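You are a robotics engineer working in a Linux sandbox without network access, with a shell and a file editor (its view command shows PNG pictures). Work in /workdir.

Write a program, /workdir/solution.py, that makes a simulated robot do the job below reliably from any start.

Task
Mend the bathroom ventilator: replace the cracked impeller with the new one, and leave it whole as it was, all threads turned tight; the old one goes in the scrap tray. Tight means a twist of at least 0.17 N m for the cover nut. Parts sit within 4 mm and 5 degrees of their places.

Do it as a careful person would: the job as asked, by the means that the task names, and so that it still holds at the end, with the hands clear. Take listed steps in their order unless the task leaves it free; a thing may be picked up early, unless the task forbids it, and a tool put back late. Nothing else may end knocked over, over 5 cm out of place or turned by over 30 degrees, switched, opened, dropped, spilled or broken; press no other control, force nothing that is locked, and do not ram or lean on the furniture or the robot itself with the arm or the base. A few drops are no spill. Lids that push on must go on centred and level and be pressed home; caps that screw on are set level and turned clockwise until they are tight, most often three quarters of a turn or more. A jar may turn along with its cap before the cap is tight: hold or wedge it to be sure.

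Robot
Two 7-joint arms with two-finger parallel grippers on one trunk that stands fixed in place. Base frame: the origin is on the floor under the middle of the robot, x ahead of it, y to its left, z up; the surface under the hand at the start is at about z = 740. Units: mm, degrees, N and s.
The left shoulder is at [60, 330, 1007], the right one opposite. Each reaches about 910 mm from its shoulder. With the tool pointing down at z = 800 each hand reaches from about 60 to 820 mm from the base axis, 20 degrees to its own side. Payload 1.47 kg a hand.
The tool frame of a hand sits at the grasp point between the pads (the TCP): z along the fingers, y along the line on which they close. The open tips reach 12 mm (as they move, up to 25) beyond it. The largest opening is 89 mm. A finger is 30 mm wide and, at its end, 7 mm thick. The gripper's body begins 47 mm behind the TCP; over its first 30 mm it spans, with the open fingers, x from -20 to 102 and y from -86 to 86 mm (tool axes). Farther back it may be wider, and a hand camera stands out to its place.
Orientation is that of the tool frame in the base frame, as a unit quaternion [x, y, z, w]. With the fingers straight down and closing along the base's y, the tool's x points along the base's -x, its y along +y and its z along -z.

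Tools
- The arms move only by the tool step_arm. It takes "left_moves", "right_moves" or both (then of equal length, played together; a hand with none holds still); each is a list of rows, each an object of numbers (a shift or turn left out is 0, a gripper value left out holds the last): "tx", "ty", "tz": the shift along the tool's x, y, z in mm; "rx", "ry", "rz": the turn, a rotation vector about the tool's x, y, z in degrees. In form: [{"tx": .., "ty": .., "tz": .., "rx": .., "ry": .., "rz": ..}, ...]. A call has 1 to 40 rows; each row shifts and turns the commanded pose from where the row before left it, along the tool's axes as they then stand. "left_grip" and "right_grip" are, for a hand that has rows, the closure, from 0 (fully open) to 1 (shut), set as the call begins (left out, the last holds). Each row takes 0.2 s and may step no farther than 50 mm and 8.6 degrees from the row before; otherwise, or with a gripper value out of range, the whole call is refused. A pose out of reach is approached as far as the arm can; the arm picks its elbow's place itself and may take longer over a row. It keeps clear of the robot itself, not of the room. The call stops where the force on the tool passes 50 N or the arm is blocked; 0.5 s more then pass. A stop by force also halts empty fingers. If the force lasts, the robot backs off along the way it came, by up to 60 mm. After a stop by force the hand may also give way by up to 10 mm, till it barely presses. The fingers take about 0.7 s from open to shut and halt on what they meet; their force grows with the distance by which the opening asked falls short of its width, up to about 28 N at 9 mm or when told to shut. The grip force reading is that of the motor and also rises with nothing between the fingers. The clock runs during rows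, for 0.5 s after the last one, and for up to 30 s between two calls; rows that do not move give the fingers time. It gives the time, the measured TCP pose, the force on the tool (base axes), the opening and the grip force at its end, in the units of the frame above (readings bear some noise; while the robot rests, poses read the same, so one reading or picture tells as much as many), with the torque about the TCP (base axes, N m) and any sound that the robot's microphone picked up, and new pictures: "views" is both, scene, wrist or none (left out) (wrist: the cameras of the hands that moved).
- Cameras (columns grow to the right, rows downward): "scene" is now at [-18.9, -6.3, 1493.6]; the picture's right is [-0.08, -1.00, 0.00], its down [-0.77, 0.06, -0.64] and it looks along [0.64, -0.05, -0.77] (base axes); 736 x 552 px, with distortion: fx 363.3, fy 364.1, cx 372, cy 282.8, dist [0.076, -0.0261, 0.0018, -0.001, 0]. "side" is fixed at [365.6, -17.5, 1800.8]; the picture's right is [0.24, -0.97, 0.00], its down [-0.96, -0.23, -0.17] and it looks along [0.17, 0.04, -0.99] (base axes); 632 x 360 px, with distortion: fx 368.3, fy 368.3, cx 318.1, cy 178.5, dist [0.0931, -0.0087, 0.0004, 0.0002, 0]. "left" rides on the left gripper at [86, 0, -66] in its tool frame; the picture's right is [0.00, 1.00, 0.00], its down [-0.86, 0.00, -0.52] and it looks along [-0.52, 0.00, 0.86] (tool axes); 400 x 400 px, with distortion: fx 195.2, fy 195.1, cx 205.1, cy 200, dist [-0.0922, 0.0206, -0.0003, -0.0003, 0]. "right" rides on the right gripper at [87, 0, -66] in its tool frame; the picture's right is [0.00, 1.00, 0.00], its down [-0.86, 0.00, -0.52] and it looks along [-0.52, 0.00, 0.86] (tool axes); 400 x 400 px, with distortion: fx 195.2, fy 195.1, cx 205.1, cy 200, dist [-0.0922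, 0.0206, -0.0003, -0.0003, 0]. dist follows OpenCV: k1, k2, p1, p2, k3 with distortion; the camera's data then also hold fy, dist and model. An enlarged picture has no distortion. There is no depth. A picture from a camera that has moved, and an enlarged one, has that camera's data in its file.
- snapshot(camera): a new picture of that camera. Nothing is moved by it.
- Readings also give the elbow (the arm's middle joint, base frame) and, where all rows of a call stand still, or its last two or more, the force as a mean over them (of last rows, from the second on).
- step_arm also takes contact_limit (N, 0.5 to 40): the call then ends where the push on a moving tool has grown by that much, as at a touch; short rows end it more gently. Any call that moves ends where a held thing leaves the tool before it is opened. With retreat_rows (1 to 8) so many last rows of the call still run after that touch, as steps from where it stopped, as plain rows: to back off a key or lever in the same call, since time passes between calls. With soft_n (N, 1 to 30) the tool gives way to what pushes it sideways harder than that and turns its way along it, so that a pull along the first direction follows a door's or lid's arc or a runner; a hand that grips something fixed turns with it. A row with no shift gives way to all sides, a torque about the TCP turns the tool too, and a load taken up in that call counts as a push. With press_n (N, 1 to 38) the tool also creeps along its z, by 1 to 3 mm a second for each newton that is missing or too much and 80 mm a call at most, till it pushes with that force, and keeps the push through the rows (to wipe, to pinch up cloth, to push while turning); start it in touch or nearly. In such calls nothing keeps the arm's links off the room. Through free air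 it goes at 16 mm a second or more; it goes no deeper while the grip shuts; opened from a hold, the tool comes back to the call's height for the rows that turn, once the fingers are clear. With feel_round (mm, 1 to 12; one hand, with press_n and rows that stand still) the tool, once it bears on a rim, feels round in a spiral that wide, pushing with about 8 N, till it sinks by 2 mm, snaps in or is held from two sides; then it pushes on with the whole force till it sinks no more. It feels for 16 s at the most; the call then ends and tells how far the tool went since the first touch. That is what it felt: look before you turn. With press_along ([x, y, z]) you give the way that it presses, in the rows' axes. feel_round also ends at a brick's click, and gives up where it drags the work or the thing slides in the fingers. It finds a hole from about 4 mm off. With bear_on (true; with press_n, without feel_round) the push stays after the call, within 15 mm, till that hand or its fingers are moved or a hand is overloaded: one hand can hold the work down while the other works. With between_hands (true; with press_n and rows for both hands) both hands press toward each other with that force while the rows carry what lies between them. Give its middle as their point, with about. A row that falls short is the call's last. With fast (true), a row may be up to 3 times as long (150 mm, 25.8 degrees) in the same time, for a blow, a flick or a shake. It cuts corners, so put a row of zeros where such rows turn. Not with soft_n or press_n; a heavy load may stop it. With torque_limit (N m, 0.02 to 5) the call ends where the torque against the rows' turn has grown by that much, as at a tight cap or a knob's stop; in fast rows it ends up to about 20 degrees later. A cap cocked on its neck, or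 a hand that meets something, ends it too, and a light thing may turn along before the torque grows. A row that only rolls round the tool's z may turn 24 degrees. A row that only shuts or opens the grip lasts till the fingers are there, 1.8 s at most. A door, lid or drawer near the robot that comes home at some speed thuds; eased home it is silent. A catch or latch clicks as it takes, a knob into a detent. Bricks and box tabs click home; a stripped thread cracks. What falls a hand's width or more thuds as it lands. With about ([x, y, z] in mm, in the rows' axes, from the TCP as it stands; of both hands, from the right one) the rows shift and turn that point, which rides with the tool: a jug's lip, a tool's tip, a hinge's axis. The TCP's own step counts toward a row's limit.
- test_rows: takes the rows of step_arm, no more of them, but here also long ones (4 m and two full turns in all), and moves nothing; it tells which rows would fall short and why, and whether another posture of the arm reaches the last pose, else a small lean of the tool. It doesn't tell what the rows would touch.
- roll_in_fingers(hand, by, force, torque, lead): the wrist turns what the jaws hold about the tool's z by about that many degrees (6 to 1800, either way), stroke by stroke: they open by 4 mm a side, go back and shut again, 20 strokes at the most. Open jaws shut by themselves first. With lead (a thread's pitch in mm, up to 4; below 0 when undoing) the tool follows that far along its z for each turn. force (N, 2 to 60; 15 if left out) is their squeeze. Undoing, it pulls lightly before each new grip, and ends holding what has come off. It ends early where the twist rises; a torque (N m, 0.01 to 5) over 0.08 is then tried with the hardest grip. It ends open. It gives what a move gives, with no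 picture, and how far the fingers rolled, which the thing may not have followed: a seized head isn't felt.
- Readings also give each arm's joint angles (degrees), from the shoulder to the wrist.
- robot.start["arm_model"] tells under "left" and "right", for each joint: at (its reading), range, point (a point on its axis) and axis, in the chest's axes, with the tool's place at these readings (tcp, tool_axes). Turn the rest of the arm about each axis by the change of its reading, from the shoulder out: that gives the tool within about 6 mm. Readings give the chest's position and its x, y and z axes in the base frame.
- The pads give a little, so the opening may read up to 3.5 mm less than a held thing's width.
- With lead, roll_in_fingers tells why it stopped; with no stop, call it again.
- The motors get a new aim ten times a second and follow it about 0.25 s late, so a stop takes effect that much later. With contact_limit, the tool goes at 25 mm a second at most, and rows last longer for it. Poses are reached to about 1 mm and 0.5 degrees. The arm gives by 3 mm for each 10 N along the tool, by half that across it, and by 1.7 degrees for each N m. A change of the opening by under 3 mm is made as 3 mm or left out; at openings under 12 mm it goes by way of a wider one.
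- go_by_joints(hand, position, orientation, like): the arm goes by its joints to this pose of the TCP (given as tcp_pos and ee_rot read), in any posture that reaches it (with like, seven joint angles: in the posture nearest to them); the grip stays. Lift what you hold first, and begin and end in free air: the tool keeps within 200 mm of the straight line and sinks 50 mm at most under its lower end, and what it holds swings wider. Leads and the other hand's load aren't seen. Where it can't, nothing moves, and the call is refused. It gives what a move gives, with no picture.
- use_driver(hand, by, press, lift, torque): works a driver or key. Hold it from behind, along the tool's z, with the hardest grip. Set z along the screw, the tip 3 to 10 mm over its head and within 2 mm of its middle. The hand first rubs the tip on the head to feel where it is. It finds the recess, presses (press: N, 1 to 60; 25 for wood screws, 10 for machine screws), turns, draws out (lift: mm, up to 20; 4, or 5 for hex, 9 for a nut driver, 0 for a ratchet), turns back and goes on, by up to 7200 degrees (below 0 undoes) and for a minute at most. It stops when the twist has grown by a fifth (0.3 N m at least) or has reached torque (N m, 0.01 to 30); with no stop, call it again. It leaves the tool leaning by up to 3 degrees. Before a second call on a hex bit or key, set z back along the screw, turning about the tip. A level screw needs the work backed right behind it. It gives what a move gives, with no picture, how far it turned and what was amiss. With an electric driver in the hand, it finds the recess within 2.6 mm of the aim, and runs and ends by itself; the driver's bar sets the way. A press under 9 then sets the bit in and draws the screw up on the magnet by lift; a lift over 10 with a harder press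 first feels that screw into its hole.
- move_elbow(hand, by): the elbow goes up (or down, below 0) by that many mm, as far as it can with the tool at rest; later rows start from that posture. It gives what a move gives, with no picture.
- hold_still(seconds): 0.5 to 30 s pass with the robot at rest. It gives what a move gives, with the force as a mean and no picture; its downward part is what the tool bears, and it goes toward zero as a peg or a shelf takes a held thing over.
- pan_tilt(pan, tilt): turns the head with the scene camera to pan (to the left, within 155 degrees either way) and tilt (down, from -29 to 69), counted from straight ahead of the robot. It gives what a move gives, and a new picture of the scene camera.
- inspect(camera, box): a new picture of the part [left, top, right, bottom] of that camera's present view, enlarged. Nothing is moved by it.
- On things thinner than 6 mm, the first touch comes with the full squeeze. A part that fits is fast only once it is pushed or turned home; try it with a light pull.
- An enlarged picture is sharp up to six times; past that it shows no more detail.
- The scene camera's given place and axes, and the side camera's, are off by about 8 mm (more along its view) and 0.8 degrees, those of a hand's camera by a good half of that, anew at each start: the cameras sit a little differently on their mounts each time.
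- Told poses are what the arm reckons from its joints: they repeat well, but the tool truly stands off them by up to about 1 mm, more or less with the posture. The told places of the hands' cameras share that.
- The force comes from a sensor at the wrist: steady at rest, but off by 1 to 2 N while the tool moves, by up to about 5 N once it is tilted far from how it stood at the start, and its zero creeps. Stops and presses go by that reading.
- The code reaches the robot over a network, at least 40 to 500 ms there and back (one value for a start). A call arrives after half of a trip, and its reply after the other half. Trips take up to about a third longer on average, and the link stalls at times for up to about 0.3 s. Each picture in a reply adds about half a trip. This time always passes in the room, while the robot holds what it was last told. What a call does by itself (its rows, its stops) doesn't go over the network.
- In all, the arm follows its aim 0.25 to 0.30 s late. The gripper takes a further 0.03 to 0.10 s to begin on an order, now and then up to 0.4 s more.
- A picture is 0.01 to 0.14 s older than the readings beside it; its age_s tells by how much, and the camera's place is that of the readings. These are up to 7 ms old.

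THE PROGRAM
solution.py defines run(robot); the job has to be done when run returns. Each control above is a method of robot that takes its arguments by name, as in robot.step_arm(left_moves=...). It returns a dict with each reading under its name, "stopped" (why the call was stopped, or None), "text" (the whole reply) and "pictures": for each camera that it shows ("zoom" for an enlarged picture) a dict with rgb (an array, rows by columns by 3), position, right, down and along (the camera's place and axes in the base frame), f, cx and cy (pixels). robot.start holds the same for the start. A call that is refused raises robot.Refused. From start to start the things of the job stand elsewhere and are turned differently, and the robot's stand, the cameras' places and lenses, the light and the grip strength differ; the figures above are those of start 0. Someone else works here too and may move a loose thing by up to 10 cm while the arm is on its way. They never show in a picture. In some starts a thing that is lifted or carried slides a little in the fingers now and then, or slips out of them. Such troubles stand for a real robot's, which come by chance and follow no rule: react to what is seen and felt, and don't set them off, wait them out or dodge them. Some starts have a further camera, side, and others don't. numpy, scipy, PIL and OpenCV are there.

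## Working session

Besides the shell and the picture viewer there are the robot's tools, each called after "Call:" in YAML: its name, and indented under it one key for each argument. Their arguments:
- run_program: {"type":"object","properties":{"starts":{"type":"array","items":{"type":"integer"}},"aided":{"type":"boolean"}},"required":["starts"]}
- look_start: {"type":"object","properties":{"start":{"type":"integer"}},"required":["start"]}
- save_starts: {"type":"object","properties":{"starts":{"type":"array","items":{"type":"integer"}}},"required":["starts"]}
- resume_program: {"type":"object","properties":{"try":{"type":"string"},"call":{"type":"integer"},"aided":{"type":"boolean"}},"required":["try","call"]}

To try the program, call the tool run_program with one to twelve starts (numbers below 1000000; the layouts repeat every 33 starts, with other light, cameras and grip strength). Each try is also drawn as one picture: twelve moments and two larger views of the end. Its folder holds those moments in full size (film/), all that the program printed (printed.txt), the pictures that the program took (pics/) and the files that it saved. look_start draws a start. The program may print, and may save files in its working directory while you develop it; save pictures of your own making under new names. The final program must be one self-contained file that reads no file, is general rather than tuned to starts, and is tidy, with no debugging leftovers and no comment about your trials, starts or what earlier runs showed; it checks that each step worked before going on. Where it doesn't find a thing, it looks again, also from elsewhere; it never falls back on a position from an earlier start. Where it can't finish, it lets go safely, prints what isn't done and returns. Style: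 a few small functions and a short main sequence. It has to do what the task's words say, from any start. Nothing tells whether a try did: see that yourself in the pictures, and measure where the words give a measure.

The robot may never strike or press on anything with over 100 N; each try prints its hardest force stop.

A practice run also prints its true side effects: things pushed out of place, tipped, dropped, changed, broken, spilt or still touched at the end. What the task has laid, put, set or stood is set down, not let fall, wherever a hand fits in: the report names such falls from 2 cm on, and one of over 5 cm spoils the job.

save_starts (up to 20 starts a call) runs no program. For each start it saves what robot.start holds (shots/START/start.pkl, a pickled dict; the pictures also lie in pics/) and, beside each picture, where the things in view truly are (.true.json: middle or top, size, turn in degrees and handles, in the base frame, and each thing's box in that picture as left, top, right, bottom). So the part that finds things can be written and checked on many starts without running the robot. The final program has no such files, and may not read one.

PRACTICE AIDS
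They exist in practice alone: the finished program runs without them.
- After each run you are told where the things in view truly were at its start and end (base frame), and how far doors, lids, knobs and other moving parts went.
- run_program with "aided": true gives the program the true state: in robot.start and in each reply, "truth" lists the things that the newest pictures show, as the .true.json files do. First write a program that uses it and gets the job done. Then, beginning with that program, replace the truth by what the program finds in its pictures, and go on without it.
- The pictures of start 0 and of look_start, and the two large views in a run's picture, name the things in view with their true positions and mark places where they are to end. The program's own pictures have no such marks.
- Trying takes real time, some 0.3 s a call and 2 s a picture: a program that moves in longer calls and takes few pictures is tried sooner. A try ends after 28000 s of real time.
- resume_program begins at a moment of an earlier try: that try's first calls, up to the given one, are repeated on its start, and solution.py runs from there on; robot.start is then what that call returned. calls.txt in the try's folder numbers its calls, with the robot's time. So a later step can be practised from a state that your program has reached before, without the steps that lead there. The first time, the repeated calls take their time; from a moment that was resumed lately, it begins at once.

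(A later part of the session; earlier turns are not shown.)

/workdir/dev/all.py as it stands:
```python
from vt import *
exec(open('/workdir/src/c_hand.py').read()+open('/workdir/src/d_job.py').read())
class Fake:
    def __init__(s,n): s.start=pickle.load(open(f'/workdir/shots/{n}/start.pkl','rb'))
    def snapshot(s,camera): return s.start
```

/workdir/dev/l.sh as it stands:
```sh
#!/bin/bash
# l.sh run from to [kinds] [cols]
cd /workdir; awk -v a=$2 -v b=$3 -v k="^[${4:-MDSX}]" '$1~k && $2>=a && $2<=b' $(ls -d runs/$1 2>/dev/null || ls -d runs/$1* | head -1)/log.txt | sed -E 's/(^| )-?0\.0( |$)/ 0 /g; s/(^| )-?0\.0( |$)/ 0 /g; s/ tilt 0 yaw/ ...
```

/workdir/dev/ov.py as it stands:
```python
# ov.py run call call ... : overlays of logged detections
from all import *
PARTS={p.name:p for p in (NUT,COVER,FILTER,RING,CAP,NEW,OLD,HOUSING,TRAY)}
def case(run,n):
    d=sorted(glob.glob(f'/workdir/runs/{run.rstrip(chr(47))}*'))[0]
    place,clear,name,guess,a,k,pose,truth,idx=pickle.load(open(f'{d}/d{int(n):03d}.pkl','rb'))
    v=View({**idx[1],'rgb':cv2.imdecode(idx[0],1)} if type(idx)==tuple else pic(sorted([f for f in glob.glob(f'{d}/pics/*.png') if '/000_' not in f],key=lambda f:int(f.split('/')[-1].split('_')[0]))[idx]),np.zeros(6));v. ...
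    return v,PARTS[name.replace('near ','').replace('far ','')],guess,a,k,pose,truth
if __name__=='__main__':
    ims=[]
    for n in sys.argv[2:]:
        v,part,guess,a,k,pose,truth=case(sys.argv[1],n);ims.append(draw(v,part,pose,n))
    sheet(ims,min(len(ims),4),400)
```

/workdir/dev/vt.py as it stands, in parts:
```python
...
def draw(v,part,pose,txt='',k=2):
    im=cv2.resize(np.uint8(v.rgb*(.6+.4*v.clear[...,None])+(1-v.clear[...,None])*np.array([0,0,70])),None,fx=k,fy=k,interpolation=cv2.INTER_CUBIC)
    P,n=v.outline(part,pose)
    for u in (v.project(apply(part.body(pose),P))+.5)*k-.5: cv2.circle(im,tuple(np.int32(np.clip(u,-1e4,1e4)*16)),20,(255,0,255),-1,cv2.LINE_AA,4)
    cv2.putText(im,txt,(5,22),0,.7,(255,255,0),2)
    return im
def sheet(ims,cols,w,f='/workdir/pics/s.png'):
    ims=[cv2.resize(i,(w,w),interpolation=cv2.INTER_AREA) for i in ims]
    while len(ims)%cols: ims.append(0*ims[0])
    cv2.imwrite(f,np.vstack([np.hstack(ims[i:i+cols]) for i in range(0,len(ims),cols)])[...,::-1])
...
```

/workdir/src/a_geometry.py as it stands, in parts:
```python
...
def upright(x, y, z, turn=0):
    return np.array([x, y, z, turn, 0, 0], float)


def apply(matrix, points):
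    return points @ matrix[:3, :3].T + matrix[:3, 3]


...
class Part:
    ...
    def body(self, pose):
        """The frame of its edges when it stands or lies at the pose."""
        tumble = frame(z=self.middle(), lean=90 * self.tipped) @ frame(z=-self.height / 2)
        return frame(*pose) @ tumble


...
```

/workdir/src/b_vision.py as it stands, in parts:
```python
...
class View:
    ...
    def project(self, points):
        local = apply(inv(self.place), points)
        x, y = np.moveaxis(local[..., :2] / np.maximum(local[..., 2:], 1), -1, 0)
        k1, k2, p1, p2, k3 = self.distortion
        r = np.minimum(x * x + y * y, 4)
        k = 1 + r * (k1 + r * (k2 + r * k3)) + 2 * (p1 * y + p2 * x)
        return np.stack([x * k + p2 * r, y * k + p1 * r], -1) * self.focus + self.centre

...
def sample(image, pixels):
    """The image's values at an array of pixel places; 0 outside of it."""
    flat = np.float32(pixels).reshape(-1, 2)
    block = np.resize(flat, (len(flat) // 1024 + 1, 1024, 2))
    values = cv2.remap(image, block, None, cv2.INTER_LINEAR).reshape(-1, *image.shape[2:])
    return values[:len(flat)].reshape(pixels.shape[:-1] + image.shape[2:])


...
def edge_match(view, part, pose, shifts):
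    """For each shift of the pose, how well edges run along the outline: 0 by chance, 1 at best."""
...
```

```bash
cd /workdir && dev/l.sh 025_start5 262 420 DXSM 230 | grep -E "^[DXS]|feel_into" | grep -v housing | sed -E 's/\|d .*\|true/|true/; s/\|T.*//' | awk '/feel_into/{n++; if(n>5)next} !/feel_into/{n=0} 1'
```

```text
D 265 inlet ring 0.82 651.3 157.2 850.8 -90.0 0 -0.2 |true 651 156 860 yaw -89.0 err 0.3 1.2 -0.2
267l feel_into @ 651.5 156.0 806.6 -90.5 0 0.3 |e 0.8 -0.9 5.6 -0.3 |F -0.2 0.6 -0.1 
D 270 inlet ring 0.92 651.4 155.4 806.7 -90.2 1.2 1.2 |true 651 155 815 tilt 2 yaw -90.0 err 0.2 0.6 0.7
X 270 the inlet ring does not sit right
D 272 inlet ring 0.91 651.0 155.1 806.7 -90.2 1.2 1.2 |true 651 155 815 tilt 2 yaw -90.0 err -0.2 0.3 0.7
D 281 inlet ring 0.80 650.2 156.9 851.0 -90.1 -0.1 0.1 |true 651 157 859 yaw -89.0 err -0.8 -0.1 1.0
283l feel_into @ 651.0 156.0 806.7 -90.6 0 0 |e 0.5 -0.8 5.7 -0.4 |F -0.5 0.5 -0.6 
D 286 inlet ring 0.91 651.7 156.4 806.3 -90.2 0.5 1.4 |true 652 156 815 tilt 1 yaw -90.0 err -0.5 0.5 0.3
S 286 put_on ['dust filter'] real 710
D 288 dust filter 0.81 602.9 343.2 749.0 -89.9 0 0 |true 603 343 759 yaw -90.0 err -0.1 0.2 0
D 297 dust filter 0.71 649.7 157.0 864.1 -90.4 0.1 -0.1 |true 650 156 874 yaw -90.0 err -0.3 1.0 0.1
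299l feel_into @ 651.4 156.3 820.2 -90.3 -0.2 0.5 |e 0.9 -0.5 5.2 -0.1 |F -0.9 0.6 0.9 
D 302 dust filter 0.88 651.7 156.2 820.4 -90.2 0.3 1.5 |true 651 155 830 tilt 1 yaw -90.0 err 0.5 1.2 0.4
X 302 the dust filter does not sit right
D 304 dust filter 0.88 651.6 155.8 820.4 -90.2 0.3 1.5 |true 651 155 830 tilt 1 yaw -90.0 err 0.4 0.9 0.4
D 313 dust filter 0.76 650.5 157.5 863.0 -90.2 0.4 0.1 |true 651 157 873 yaw -91.0 err -0.5 0.5 0
315l feel_into @ 652.7 156.8 820.0 -90.2 0 0.4 |e 2.1 0 5.0 0.1 |F -0.4 0.3 0.4 
D 318 dust filter 0.87 652.2 157.0 819.8 -90.2 0.2 1.4 |true 652 156 830 tilt 1 yaw -91.0 err 0 1.0 -0.2
S 318 put_on ['cover'] real 762
D 320 cover 0.54 404.5 316.1 745.3 -91.3 2.1 2.0 |true 399 320 767 yaw -89.0 err 4.6 -2.9 5.3
D 329 cover 0.56 649.2 158.2 852.8 -87.9 -1.4 1.6 |true 648 160 876 tilt 3 yaw -88.0 err 0.5 -2.4 3.8
331l feel_into @ 651.0 157.8 834.3 -90.1 -0.3 0 |e 0.4 0.9 29.3 0.1 |F -0.1 0.4 0.4 
332l feel_into @ 652.0 158.2 834.3 -90.1 0.1 0 |e 0.8 0.4 29.3 0.1 |F -0.7 0.3 0.2 
333l feel_into @ 649.6 154.8 817.9 -90.2 0.2 0.1 |e 0.2 -1.9 12.9 -0.1 |F -0.3 -2.6 0.2 
334l feel_into @ 651.1 155.3 817.8 -90.2 0.1 0.1 |e -0.8 -0.2 12.8 -0.1 |F -0.3 -2.8 0.1 
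335l feel_into @ 649.9 155.4 818.8 -90.2 0.3 -0.1 |e -0.4 -4.0 13.8 -0.1 |F -0.2 -1.4 -1.7 
X 347 the cover did not go into its seat
D 351 cover 0.92 650.5 165.9 849.6 -89.0 -4.0 -2.6 |true 652 163 876 tilt 5 yaw -89.0 err -0.2 1.0 0.5
353l feel_into @ 650.7 157.9 809.4 -89.8 0.2 0 |e -0.9 -0.5 4.4 -0.3 |F -0.4 0.2 -0.4 
D 356 cover 0.93 650.8 157.7 809.0 -89.8 0 0 |true 651 157 836 yaw -90.0 err -0.2 0.7 0
S 356 put_on ['near cover nut'] real 898
D 358 near cover nut 0.72 448.9 205.0 740.0 -90.0 0 0 |true 449 204 748 yaw 45.0 err -0.1 1.0 0
D 365 cover 0.97 650.9 157.5 809.0 -89.9 0 0 |true 651 157 836 yaw -90.0 err -0.1 0.5 0
D 367 near cover nut 0.70 591.3 216.2 891.9 -89.8 -0.1 -0.2 |true 591 216 899 yaw 46.0 err 0.3 0.2 0.9
369l feel_into @ 592.7 216.4 865.3 -89.5 -0.1 0.2 |e 0.4 -0.4 22.3 0.2 |F -0.3 0.1 -0.5 
370l feel_into @ 593.0 217.4 865.4 -89.5 -0.1 0.2 |e 0.2 0.1 22.4 0.2 |F -0.2 0.1 0 
371l feel_into @ 591.1 216.5 853.1 -89.5 -0.1 -0.2 |e -0.3 -0.2 10.1 0.2 |F -0.1 0.5 0.4 
D 374 near cover nut 0.63 591.0 217.1 853.0 -89.7 0 0 |true 591 216 861 yaw 47.0 err 0 1.1 0
S 374 put_on ['far cover nut'] real 937
D 376 far cover nut 0.72 691.0 342.9 749.0 -90.2 0 0 |true 691 342 757 yaw -9.0 err 0 0.9 0
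D 383 cover 0.93 650.8 157.2 809.0 -89.7 0 0 |true 651 157 836 yaw -90.0 err -0.2 0.2 0
D 385 far cover nut 0.76 710.1 98.6 891.7 -89.7 -0.3 0.3 |true 710 97 900 yaw -9.0 err 0 1.5 -0.3
387l feel_into @ 710.8 99.8 864.6 -89.2 -0.3 0.3 |e -0.4 0.4 21.6 0.3 |F -1.0 0.2 -0.4 
388l feel_into @ 712.3 99.4 865.3 -89.7 0.2 -0.2 |e 0.7 -0.5 22.3 -0.2 |F -0.5 -0.1 -0.1 
389l feel_into @ 709.9 99.4 853.1 -89.2 0.2 -0.1 |e -0.4 0.1 10.1 0.3 |F -0.2 0.5 0.6 
D 392 far cover nut 0.23 712.9 94.2 849.4 -89.5 -3.5 2.7 |true 710 99 861 yaw -11.0 err 2.5 -5.3 -3.6
X 392 the far cover nut does not sit right
D 394 far cover nut 0.77 716.1 99.2 847.0 -89.5 0 0 |true 710 99 861 yaw -11.0 err 6.1 0.2 -6.0
D 394 far cover nut 0.32 820.3 105.8 749.0 -89.5 0 0 |true 710 99 861 yaw -11.0 err 110.3 6.8 -104.0
D 394 far cover nut 0.31 829.7 105.5 740.0 -89.5 0 0 |true 710 99 861 yaw -11.0 err 119.7 6.5 -113.0
D 396 far cover nut 0.59 710.0 99.4 853.2 0.5 -0.9 1.7 |true 710 99 861 yaw -11.0 err 0.2 0.2 0.2
D 396 far cover nut 0.59 710.1 99.4 853.3 0.5 -0.9 1.6 |true 710 99 861 yaw -11.0 err 0.2 0.2 0.3
D 396 far cover nut 0.58 712.5 98.9 856.0 0.5 0 0 |true 710 99 861 yaw -11.0 err 2.5 -0.1 3.0
D 396 far cover nut* 0.09 711.6 101.5 842.2 -95.8 3.5 0 |true 710 99 861 yaw -11.0 err 1.7 3.3 -6.3
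D 396 far cover nut* 0.10 715.6 102.0 847.0 -98.0 0 0 |true 710 99 861 yaw -11.0 err 5.6 3.0 -1.5
D 396 far cover nut* 0.32 717.8 95.9 856.0 99.8 0 0 |true 710 99 861 yaw -11.0 err 7.8 -3.1 7.5
D 396 far cover nut** 0.26 698.5 99.4 837.3 0.5 6.4 0.5 |true 710 99 861 yaw -11.0 err -12.3 0.4 -15.7
D 396 far cover nut** 0.23 707.7 99.1 851.2 0.5 -3.4 0.4 |true 710 99 861 yaw -11.0 err -1.8 0 -1.8
D 396 far cover nut** 0.23 712.5 98.9 856.0 0.5 0 0 |true 710 99 861 yaw -11.0 err 2.5 -0.1 3.0
D 398 far cover nut 0.58 710.2 98.7 853.2 0.5 0 0 |true 710 99 861 yaw -11.0 err 0.2 -0.3 0.2
X 405 the far cover nut is stuck
D 407 cover 0.91 650.4 156.0 809.0 -90.1 0 0 |true 650 156 836 yaw -90.0 err 0.4 0 0
D 409 far cover nut 0.60 709.6 98.9 853.0 -89.8 0 0 |true 710 98 861 yaw -10.0 err -0.4 0.9 0
```

```bash
cd /workdir && dev/l.sh 025_start10 303 400 DXSM 230 | grep -E "^[DXS]|feel_into" | sed -E 's/\|d .*\|true/|true/; s/\|T.*//' | awk '/feel_into/{n++; if(n>16)next} !/feel_into/{n=0} 1'; cd dev; python3 ov.py 025_start10 264 271 287 303
```

```text
D 303 inlet ring 0.91 607.6 60.0 806.0 -89.9 1.4 0.6 |true 607 60 815 tilt 1 yaw -90.0 err 0.5 0.2 0
S 303 put_on ['dust filter'] real 699
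D 305 dust filter 0.86 615.7 247.1 749.0 -90.1 0 0 |true 616 247 759 yaw -90.0 err -0.3 0.1 0
D 312 housing 0.82 606.9 44.8 749.0 -0.1 0 0 |true 607 55 807 yaw -90.0 err -0.1 -10.2 -28.0
D 314 dust filter 0.73 605.9 44.5 865.0 -90.3 0.3 0.2 |true 606 44 875 yaw -91.0 err -0.2 0.6 0
316l feel_into @ 607.6 44.3 824.2 -89.8 -0.1 0.1 |e 0.7 -0.4 9.2 0.2 |F -0.2 0.5 -0.4 
317l feel_into @ 608.1 45.5 824.1 -89.7 -0.1 0.1 |e 0.6 -0.2 9.1 0.4 |F -0.8 0.1 -0.6 
318l feel_into @ 605.0 44.6 824.0 -90.2 0 0 |e -0.7 0 9.0 -0.1 |F -0.9 -0.2 0 
319l feel_into @ 608.9 43.2 824.4 -90.2 -0.1 -0.4 |e 0.8 -0.2 9.4 -0.1 |F -0.6 0.7 0.2 
320l feel_into @ 606.1 47.9 824.0 -90.2 0.1 0.2 |e -0.5 0.6 9.0 -0.1 |F -0.8 0.1 -0.5 
321l feel_into @ 606.0 41.8 824.3 -90.2 0.1 0.2 |e 0.2 -0.5 9.3 -0.1 |F -0.5 0.2 -0.3 
322l feel_into @ 609.4 45.8 824.1 -90.2 0.1 0.1 |e 0.4 0.2 9.1 -0.1 |F -0.5 -0.1 -0.6 
323l feel_into @ 604.7 46.8 824.4 -90.0 -0.2 -0.3 |e -0.1 0.4 9.4 0.1 |F -0.5 0.2 0.3 
324l feel_into @ 607.3 40.8 824.0 -90.0 0 0.2 |e -0.5 -0.5 9.0 0.1 |F -0.5 0 -0.5 
325l feel_into @ 608.2 48.5 824.1 -90.0 0 -0.3 |e 0.2 0.1 9.1 0.1 |F -0.4 0.3 0.1 
326l feel_into @ 604.6 43.2 824.2 -90.0 0 0.2 |e 0.2 0.2 9.2 0.1 |F -0.3 0.2 -0.4 
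327l feel_into @ 610.0 43.7 824.2 -90.0 0 0.2 |e 0.2 0.2 9.2 0.1 |F -0.5 0 -0.1 
328l feel_into @ 605.2 48.4 824.5 -90.0 -0.1 -0.2 |e -0.1 -0.2 9.5 0.1 |F -0.4 0.5 0.3 
329l feel_into @ 606.3 40.6 824.0 -90.5 0.1 0.2 |e 0.1 0.4 9.0 -0.4 |F -0.5 -0.1 -0.5 
330l feel_into @ 610.0 47.5 824.2 -90.0 0 -0.2 |e 0.3 -0.1 9.2 0.1 |F -0.4 0.2 0 
331l feel_into @ 603.0 44.9 824.0 -90.0 0.2 0.2 |e -0.5 -0.5 9.0 0.1 |F -0.7 0.2 -0.1 
X 332 the dust filter did not go into its seat
D 334 housing 0.95 607.1 60.9 749.0 0 0 0 |true 607 55 807 yaw -90.0 err 0.1 5.9 -28.0
D 336 dust filter 0.72 607.9 61.1 865.2 -90.1 1.8 0.3 |true 608 61 875 tilt 2 yaw -90.0 err -0.2 0.4 0.2
338l feel_into @ 606.9 59.3 820.3 -90.2 0.1 0.1 |e -0.2 -1.6 5.3 -0.2 |F -0.4 0.1 0.5 
D 341 dust filter 0.86 607.5 58.4 819.9 -90.0 1.1 0.5 |true 608 58 830 tilt 1 yaw -90.0 err -0.6 0.5 -0.1
X 341 the dust filter does not sit right
D 343 dust filter 0.89 607.5 58.6 819.9 -90.0 1.1 0.5 |true 608 58 830 tilt 1 yaw -90.0 err -0.6 0.8 -0.1
D 350 housing 0.84 607.1 44.8 749.0 -0.1 0 0 |true 607 55 807 yaw -90.0 err 0.1 -10.2 -28.0
D 352 dust filter 0.74 607.3 44.2 864.5 -90.0 0.6 0.9 |true 608 44 875 tilt 1 yaw -89.0 err -0.9 0.3 -0.5
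354l feel_into @ 607.9 44.7 824.4 -90.0 0.1 0.1 |e 0.8 -0.1 9.4 0.1 |F -1.0 0.1 -0.4 
355l feel_into @ 607.3 45.7 824.4 -90.0 0 0.2 |e -0.4 -0.1 9.4 0.1 |F -0.5 -0.1 0.3 
356l feel_into @ 606.1 45.0 824.4 -90.0 0 0 |e 0.2 0.4 9.4 0.1 |F -1.0 0.6 0.4 
357l feel_into @ 608.6 43.3 824.3 -90.0 0 0 |e 0.2 -0.1 9.3 0.1 |F -0.9 0.4 0.3 
358l feel_into @ 606.7 47.0 824.3 -90.1 0.1 0.1 |e -0.1 -0.3 9.3 0 |F -1.0 0.4 1.1 
359l feel_into @ 605.6 42.8 824.4 -90.2 0.3 -0.1 |e -0.4 0.5 9.4 -0.1 |F -0.9 0.3 0.5 
360l feel_into @ 609.7 45.9 824.3 -90.1 0.1 0.1 |e 0.4 0.3 9.3 0 |F -0.5 -0.1 -0.4 
361l feel_into @ 604.8 45.9 824.8 -90.2 -0.5 -0.3 |e -0.2 -0.5 9.8 -0.1 |F -0.9 0.2 0.1 
362l feel_into @ 608.6 41.1 824.5 -90.2 0 0.1 |e 0.6 -0.2 9.5 -0.1 |F -0.5 0.4 -0.4 
363l feel_into @ 608.1 48.5 824.4 -90.2 0.3 0.1 |e 0 0.1 9.4 -0.1 |F -0.8 0.1 -0.3 
364l feel_into @ 603.8 43.1 824.6 -90.2 0.1 0 |e -0.8 0.1 9.6 -0.1 |F -0.8 0.4 0.7 
365l feel_into @ 610.3 43.2 824.7 -89.7 -0.4 0.1 |e 0.3 -0.3 9.7 0.4 |F -0.5 0.3 0.1 
366l feel_into @ 605.9 48.8 824.2 -90.2 0.4 0 |e 0.3 0.1 9.2 -0.1 |F -0.6 0 -0.5 
367l feel_into @ 605.5 40.0 824.6 -90.2 0 -0.3 |e -0.9 -0.2 9.6 -0.1 |F -0.7 0.2 -0.3 
368l feel_into @ 610.6 47.9 824.2 -90.2 0 0.4 |e 0.7 0.3 9.2 -0.1 |F -0.8 0.4 0.1 
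369l feel_into @ 602.5 45.1 824.8 -90.2 -0.3 -0.4 |e -1.2 -0.3 9.8 -0.1 |F -0.2 0.1 -0.5 
X 370 the dust filter did not go into its seat
D 372 housing 0.96 607.0 61.0 749.0 0 0 0 |true 607 55 807 yaw -90.0 err 0 6.0 -28.0
D 374 dust filter 0.74 607.5 60.4 864.6 -90.2 1.0 -0.2 |true 608 60 875 tilt 1 yaw -90.0 err -0.4 0.5 -0.4
376l feel_into @ 607.9 59.5 819.6 -89.7 0.4 0.4 |e 1.0 -1.5 4.6 0.3 |F -0.3 0.5 3.7 
D 379 dust filter 0.82 608.5 59.1 820.0 -90.0 1.2 0.5 |true 609 59 830 tilt 1 yaw -88.0 err -0.6 0.3 0
S 379 put_on ['cover'] real 929
D 381 cover 0.94 346.3 172.4 740.0 -90.2 0 0 |true 346 172 767 yaw -90.0 err 0.3 0.4 0
D 388 housing 0.98 607.4 60.5 749.0 0 0 0 |true 607 55 807 yaw -90.0 err 0.4 5.5 -28.0
D 390 cover 0.86 606.9 60.3 853.2 -90.1 0.2 0.3 |true 607 60 880 yaw -90.0 err -0.3 0.4 0.2
392l feel_into @ 607.7 61.3 809.8 -89.9 -0.2 0 |e 0.3 0.8 4.8 0.1 |F -0.5 0 -1.0 
D 395 cover 0.94 608.4 61.2 809.0 -89.9 0 0 |true 608 61 836 yaw -90.0 err 0.4 0.2 0
S 395 put_on ['near cover nut'] real 957
D 397 near cover nut 0.66 400.0 59.7 740.0 -90.4 0 0 |true 400 59 748 yaw -8.0 err 0 0.7 0
```

View /workdir/pics/s.png

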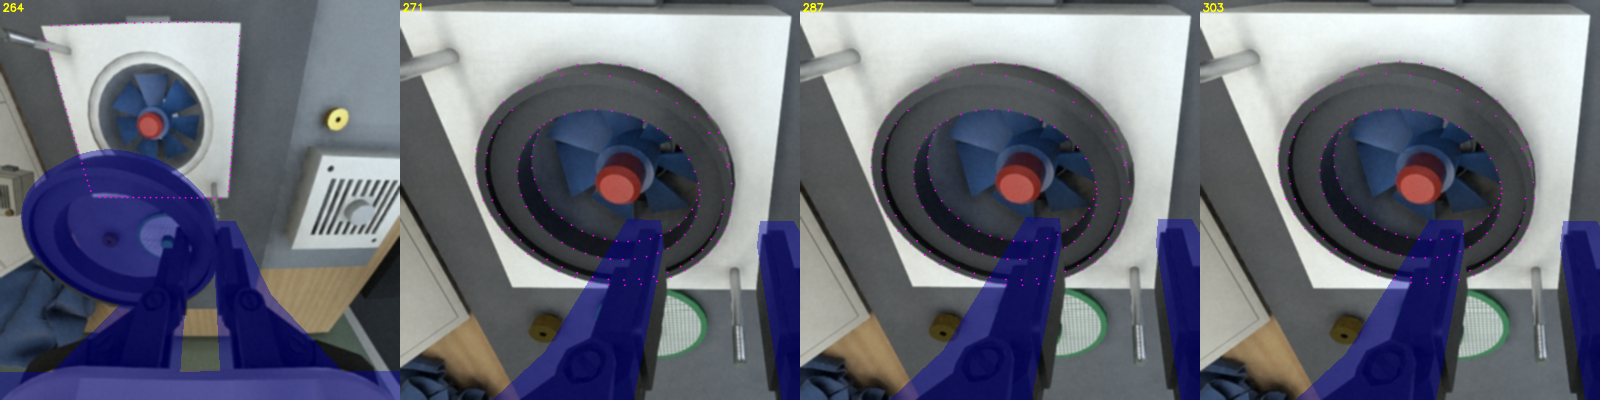

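```bash
cd /workdir/dev && cat all.py; cat > t20.py <<'EOF'
from ov import *
ims=[]
for r,n in (('025_start10',312),('025_start10',334),('025_start5',320),('025_start5',329),('025_start5',392),('025_start5',374),('025_start5',409),('025_start5',394)):
    v,part,guess,a,k,pose,truth=case(r,n);print(n,guess.round(1),pose.round(1),a);ims.append(draw(v,part,pose,str(n)))
sheet(ims,4,400)
EOF
python3 t20.py; grep -E "set_down" ../runs/025_start5/log.txt | grep -E "lower" | cut -c1-200; cat t10.py
```

```text
from vt import *
exec(open('/workdir/src/c_hand.py').read()+open('/workdir/src/d_job.py').read())
class Fake:
    def __init__(s,n): s.start=pickle.load(open(f'/workdir/shots/{n}/start.pkl','rb'))
    def snapshot(s,camera): return s.start
312 [607.   60.9 749.    0.1   0.    0. ] [606.9  44.8 749.   -0.1  -0.   -0. ] (25,)
334 [606.9  44.8 749.   -0.1   0.    0. ] [607.1  60.9 749.    0.   -0.   -0. ] (25,)
320 [396.9 314.8 749.  -89.9  -0.    0. ] [404.5 316.1 745.3 -91.3   2.1   2. ] (18,)
329 [648.8 157.7 853.8 -90.4   0.   -0.2] [649.2 158.2 852.8 -87.9  -1.4   1.6] (18,)
392 [711.2  99.4 853.  -89.5  -0.   -0. ] [712.9  94.2 849.4 -89.5  -3.5   2.7] (18,)
374 [592.3 216.8 853.  -89.7  -0.    0. ] [591.  217.1 853.  -89.7  -0.    0. ] (18,)
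409 [710.4  97.8 853.  -89.8  -0.   -0. ] [709.6  98.9 853.  -89.8  -0.   -0. ] (18,)
394 [600.   99.4 740.  -89.5   0.    0. ] [829.7 105.5 740.  -89.5   0.   -0. ] (400, 0.0)
M 72 157 l set_down/lower @ 447.8 204.4 740.4 -90.0 -0.0 0.5 |e -1.0 0.0 11.4 -0.0 |F 0.1 0.4 0.1 |T 0.01 |w 24.3 |q 56 14 -36 in row 15 (left hand): the force on the tool changed by as much as  
M 116 261 l set_down/lower @ 690.9 342.0 749.7 -90.2 -0.0 0.3 |e 0.3 0.2 20.7 -0.2 |F 0.3 -0.1 0.2 |T 0.01 |w 24.3 |q -1 44 -0 in row 13 (left hand): the force on the tool changed by as much as  
M 133 289 l set_down/lower @ 396.9 314.8 751.7 -89.9 0.1 0.0 |e 0.6 0.4 22.7 0.1 |F 0.0 0.0 -1.3 |T 0.01 |w 33.8 |q -0 -11 3 in row 12 (left hand): the force on the tool changed by as much as  
M 150 316 l set_down/lower @ 602.5 343.0 748.5 -89.9 0.1 0.1 |e 0.4 0.2 19.5 0.1 |F -0.2 0.7 0.8 |T 0.01 |w 20.1 |q 6 29 -8 in row 14 (left hand): the force on the tool changed by as much as  
M 167 347 l set_down/lower @ 405.3 518.6 739.7 -90.1 -0.0 0.2 |e 0.7 -0.3 10.7 -0.1 |F 0.0 0.2 -0.1 |T 0.01 |w 17.1 |q -2 3 -30 in row 16 (left hand): the force on the tool changed by as much as  
M 191 396 l set_down/lower @ 695.2 399.0 749.3 44.7 0.3 0.4 |e 0.5 0.1 20.3 -0.3 |F -0.4 0.1 0.1 |T -0.01 |w 22.0 |q 2 46 -10 in row 13 (left hand): the force on the tool changed by as much as  
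M 208 423 l set_down/lower @ 606.2 -201.7 753.4 -44.4 0.0 -0.1 |e 0.7 -1.1 20.4 -0.2 |F -1.1 -0.3 0.5 |T 0.05 |w 30.0 |q 37 55 11 in row 14 (left hand): the force on the tool changed by as much as  
from ov import *
from multiprocessing import Pool
import collections
N={'cover':'louvred cover','housing':'ventilator housing'}
def one(c):
    run,n=c
    try: v,part,guess,a,k,pose,truth=case(run,n)
    except Exception as e: return None
    T=[x for x in truth if x['name']==N.get(part.name,part.name)]
    if a!=(18,) or not T: return None
    x=min(T,key=lambda x:norm(np.array(x['centre'])-guess[:3]))
    there=norm(np.array(x['centre'])[:2]-guess[:2])<16
    S=v.slopes;out=[]
    for sg in (0,400,250):
        v.slopes=cv2.GaussianBlur(S,(0,0),v.focus/sg) if sg else S
        p,s=detect(v,part,guess,18)
        e=apply(frame(*p),np.array([0,0,part.height/2]))-x['centre']
        false=[s] if not there else []
        for d in ((32,0),(-32,0),(0,32),(0,-32)):
            q,t=detect(v,part,guess+upright(*d,0),18)
            if norm(q[:2]-x['centre'][:2])>6: false.append(t)
        out.append((s if there else np.nan,norm(e[:2]) if there else np.nan,max(false+[0])))
    return part.name,run,n,out
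if __name__=='__main__':
    C=[]
    for run in sys.argv[1:]:
        d=sorted(glob.glob(f'/workdir/runs/{run}*'))[0]
        C+=[(run,int(f[-7:-4])) for f in sorted(glob.glob(d+'/d[0-9]*.pkl'))]
    cv2.setNumThreads(0)
    R=[r for r in Pool(4).map(one,C) if r];G=collections.defaultdict(list)
    for r in R: G[r[0]].append(r)
    for k,L in G.items():
        A=np.array([r[3] for r in L])
        for i in range(A.shape[1]): print(k,len(L),i,'score',np.nanpercentile(A[:,i,0],[0,10,50]),'err',np.nanpercentile(A[:,i,1],[50,90,100]),'false',np.percentile(A[:,i,2],[50,90,100]),L[np.nanargmin(A[:,i,0])][1:3],L[np.nanargmax(A[:,i,1])][1:3],L[np.argmax(A[:,i,2])][1:3])
```

View /workdir/pics/s.png

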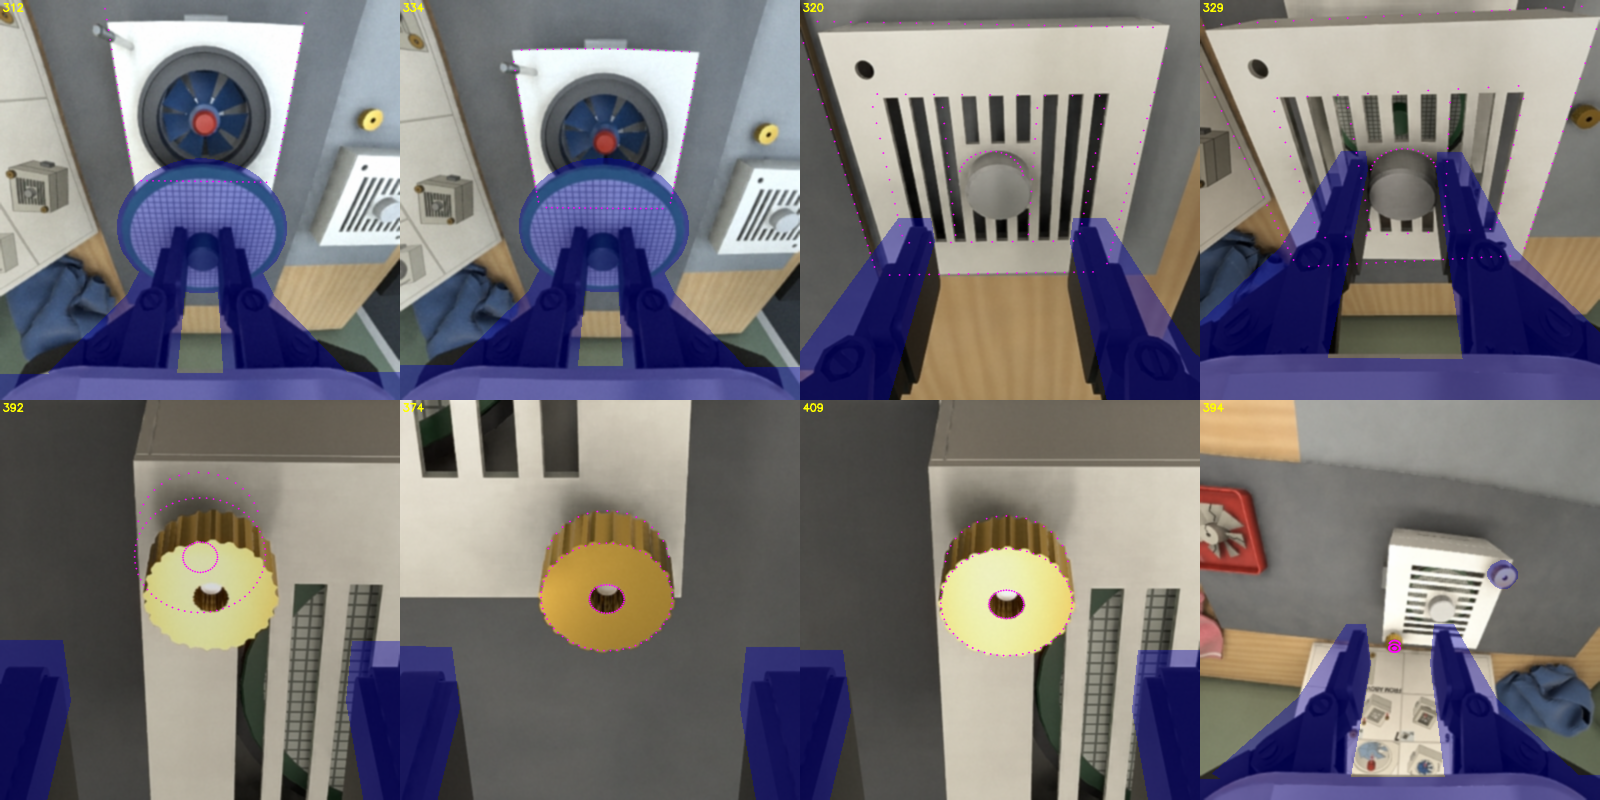

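```bash
cd /workdir/dev && cat vt.py; cat > t21.py <<'EOF'
from ov import *
v,part,guess,a,k,pose,truth=case('025_start5',392)
p=upright(710,99,853,-90)
px=v.project(apply(part.body(p),part.face[::3,:3]));print(sample(v.hsv,px).round(2)); print(edge_match(v,part,p,np.zeros((1,3))), v.hsv[100,180])
EOF
python3 t21.py; ls ../runs/ | tail -30; nproc
```

```text
import json,glob,sys,time,pickle
exec(open('/workdir/src/a_geometry.py').read()+open('/workdir/src/b_vision.py').read())
np.set_printoptions(precision=2,suppress=True,linewidth=200)
def pic(f):
    d=json.load(open(f[:-4]+'.json')); d['rgb']=cv2.imread(f)[...,::-1]; return d
def draw(v,part,pose,txt='',k=2):
    im=cv2.resize(np.uint8(v.rgb*(.6+.4*v.clear[...,None])+(1-v.clear[...,None])*np.array([0,0,70])),None,fx=k,fy=k,interpolation=cv2.INTER_CUBIC)
    P,n=v.outline(part,pose)
    for u in (v.project(apply(part.body(pose),P))+.5)*k-.5: cv2.circle(im,tuple(np.int32(np.clip(u,-1e4,1e4)*16)),20,(255,0,255),-1,cv2.LINE_AA,4)
    cv2.putText(im,txt,(5,22),0,.7,(255,255,0),2)
    return im
def sheet(ims,cols,w,f='/workdir/pics/s.png'):
    ims=[cv2.resize(i,(w,w),interpolation=cv2.INTER_AREA) for i in ims]
    while len(ims)%cols: ims.append(0*ims[0])
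    cv2.imwrite(f,np.vstack([np.hstack(ims[i:i+cols]) for i in range(0,len(ims),cols)])[...,::-1])
m=np.load('/workdir/dev/mount0.npy');M=frame(*m[:3]);M[:3,:3]=Rotation.from_rotvec(m[3:],degrees=True).as_matrix();mount=pose_of(M)
R='/workdir/runs/%03d_start0/pics/%s.png'
CAM=np.eye(4);CAM[:3]=np.c_[[0,1,0],[-.857,0,-.515],[-.515,0,.857],[85.6,.3,-65.7]]
TCP=frame(z=24,cant=180)
def fingers(width):
    half, rise = width / 2, 12.5 * ((width - 14) / 75) ** 2
    finger = np.r_[grid([-16, 17], [half - 1, half + 10], [rise - 2]),
                   grid([-16, 17], [half - 1, half + 16], [rise + 20]),
                   grid([-16, 22], [half - 1, half + 24], [rise + 45])]
    link = np.r_[finger[-4:], grid([-16, 22], [half, 75], [75])]
    body = grid([-20, 42], [-50, 50], [75])
    return [finger, link, finger * [1, -1, 1], link * [1, -1, 1], body]
def hview(f,w,mount=mount):
    v=View(pic(f),mount);H=v.told@inv(CAM)@inv(TCP)
    return View(pic(f),mount,[apply(H,c) for c in fingers(w)]),H
[[61.89  0.23  0.84]
 [62.51  0.22  0.84]
 [61.48  0.26  0.84]
 [60.07  0.29  0.84]
 [59.66  0.3   0.83]
 [60.72  0.28  0.84]
 [61.71  0.27  0.84]
 [60.87  0.28  0.84]
 [57.88  0.33  0.84]
 [56.13  0.37  0.84]
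 [55.05  0.4   0.84]
 [57.38  0.36  0.83]
 [60.45  0.3   0.83]
 [61.24  0.24  0.84]]
[0.23] [42.04  0.16  0.34]
010_start0
011_start0
012_start0
013_start0
014_start0
015_start14
016_start14
017_start14
018_start13
018_start5
019_start1
019_start16
019_start9
020_start1
021_start16
021_start9
022_start9
023_start9
024_start1
024_start16
024_start17
024_start7
025_start10
025_start11
025_start2
025_start3
025_start4
025_start5
025_start6
025_start8
2
```

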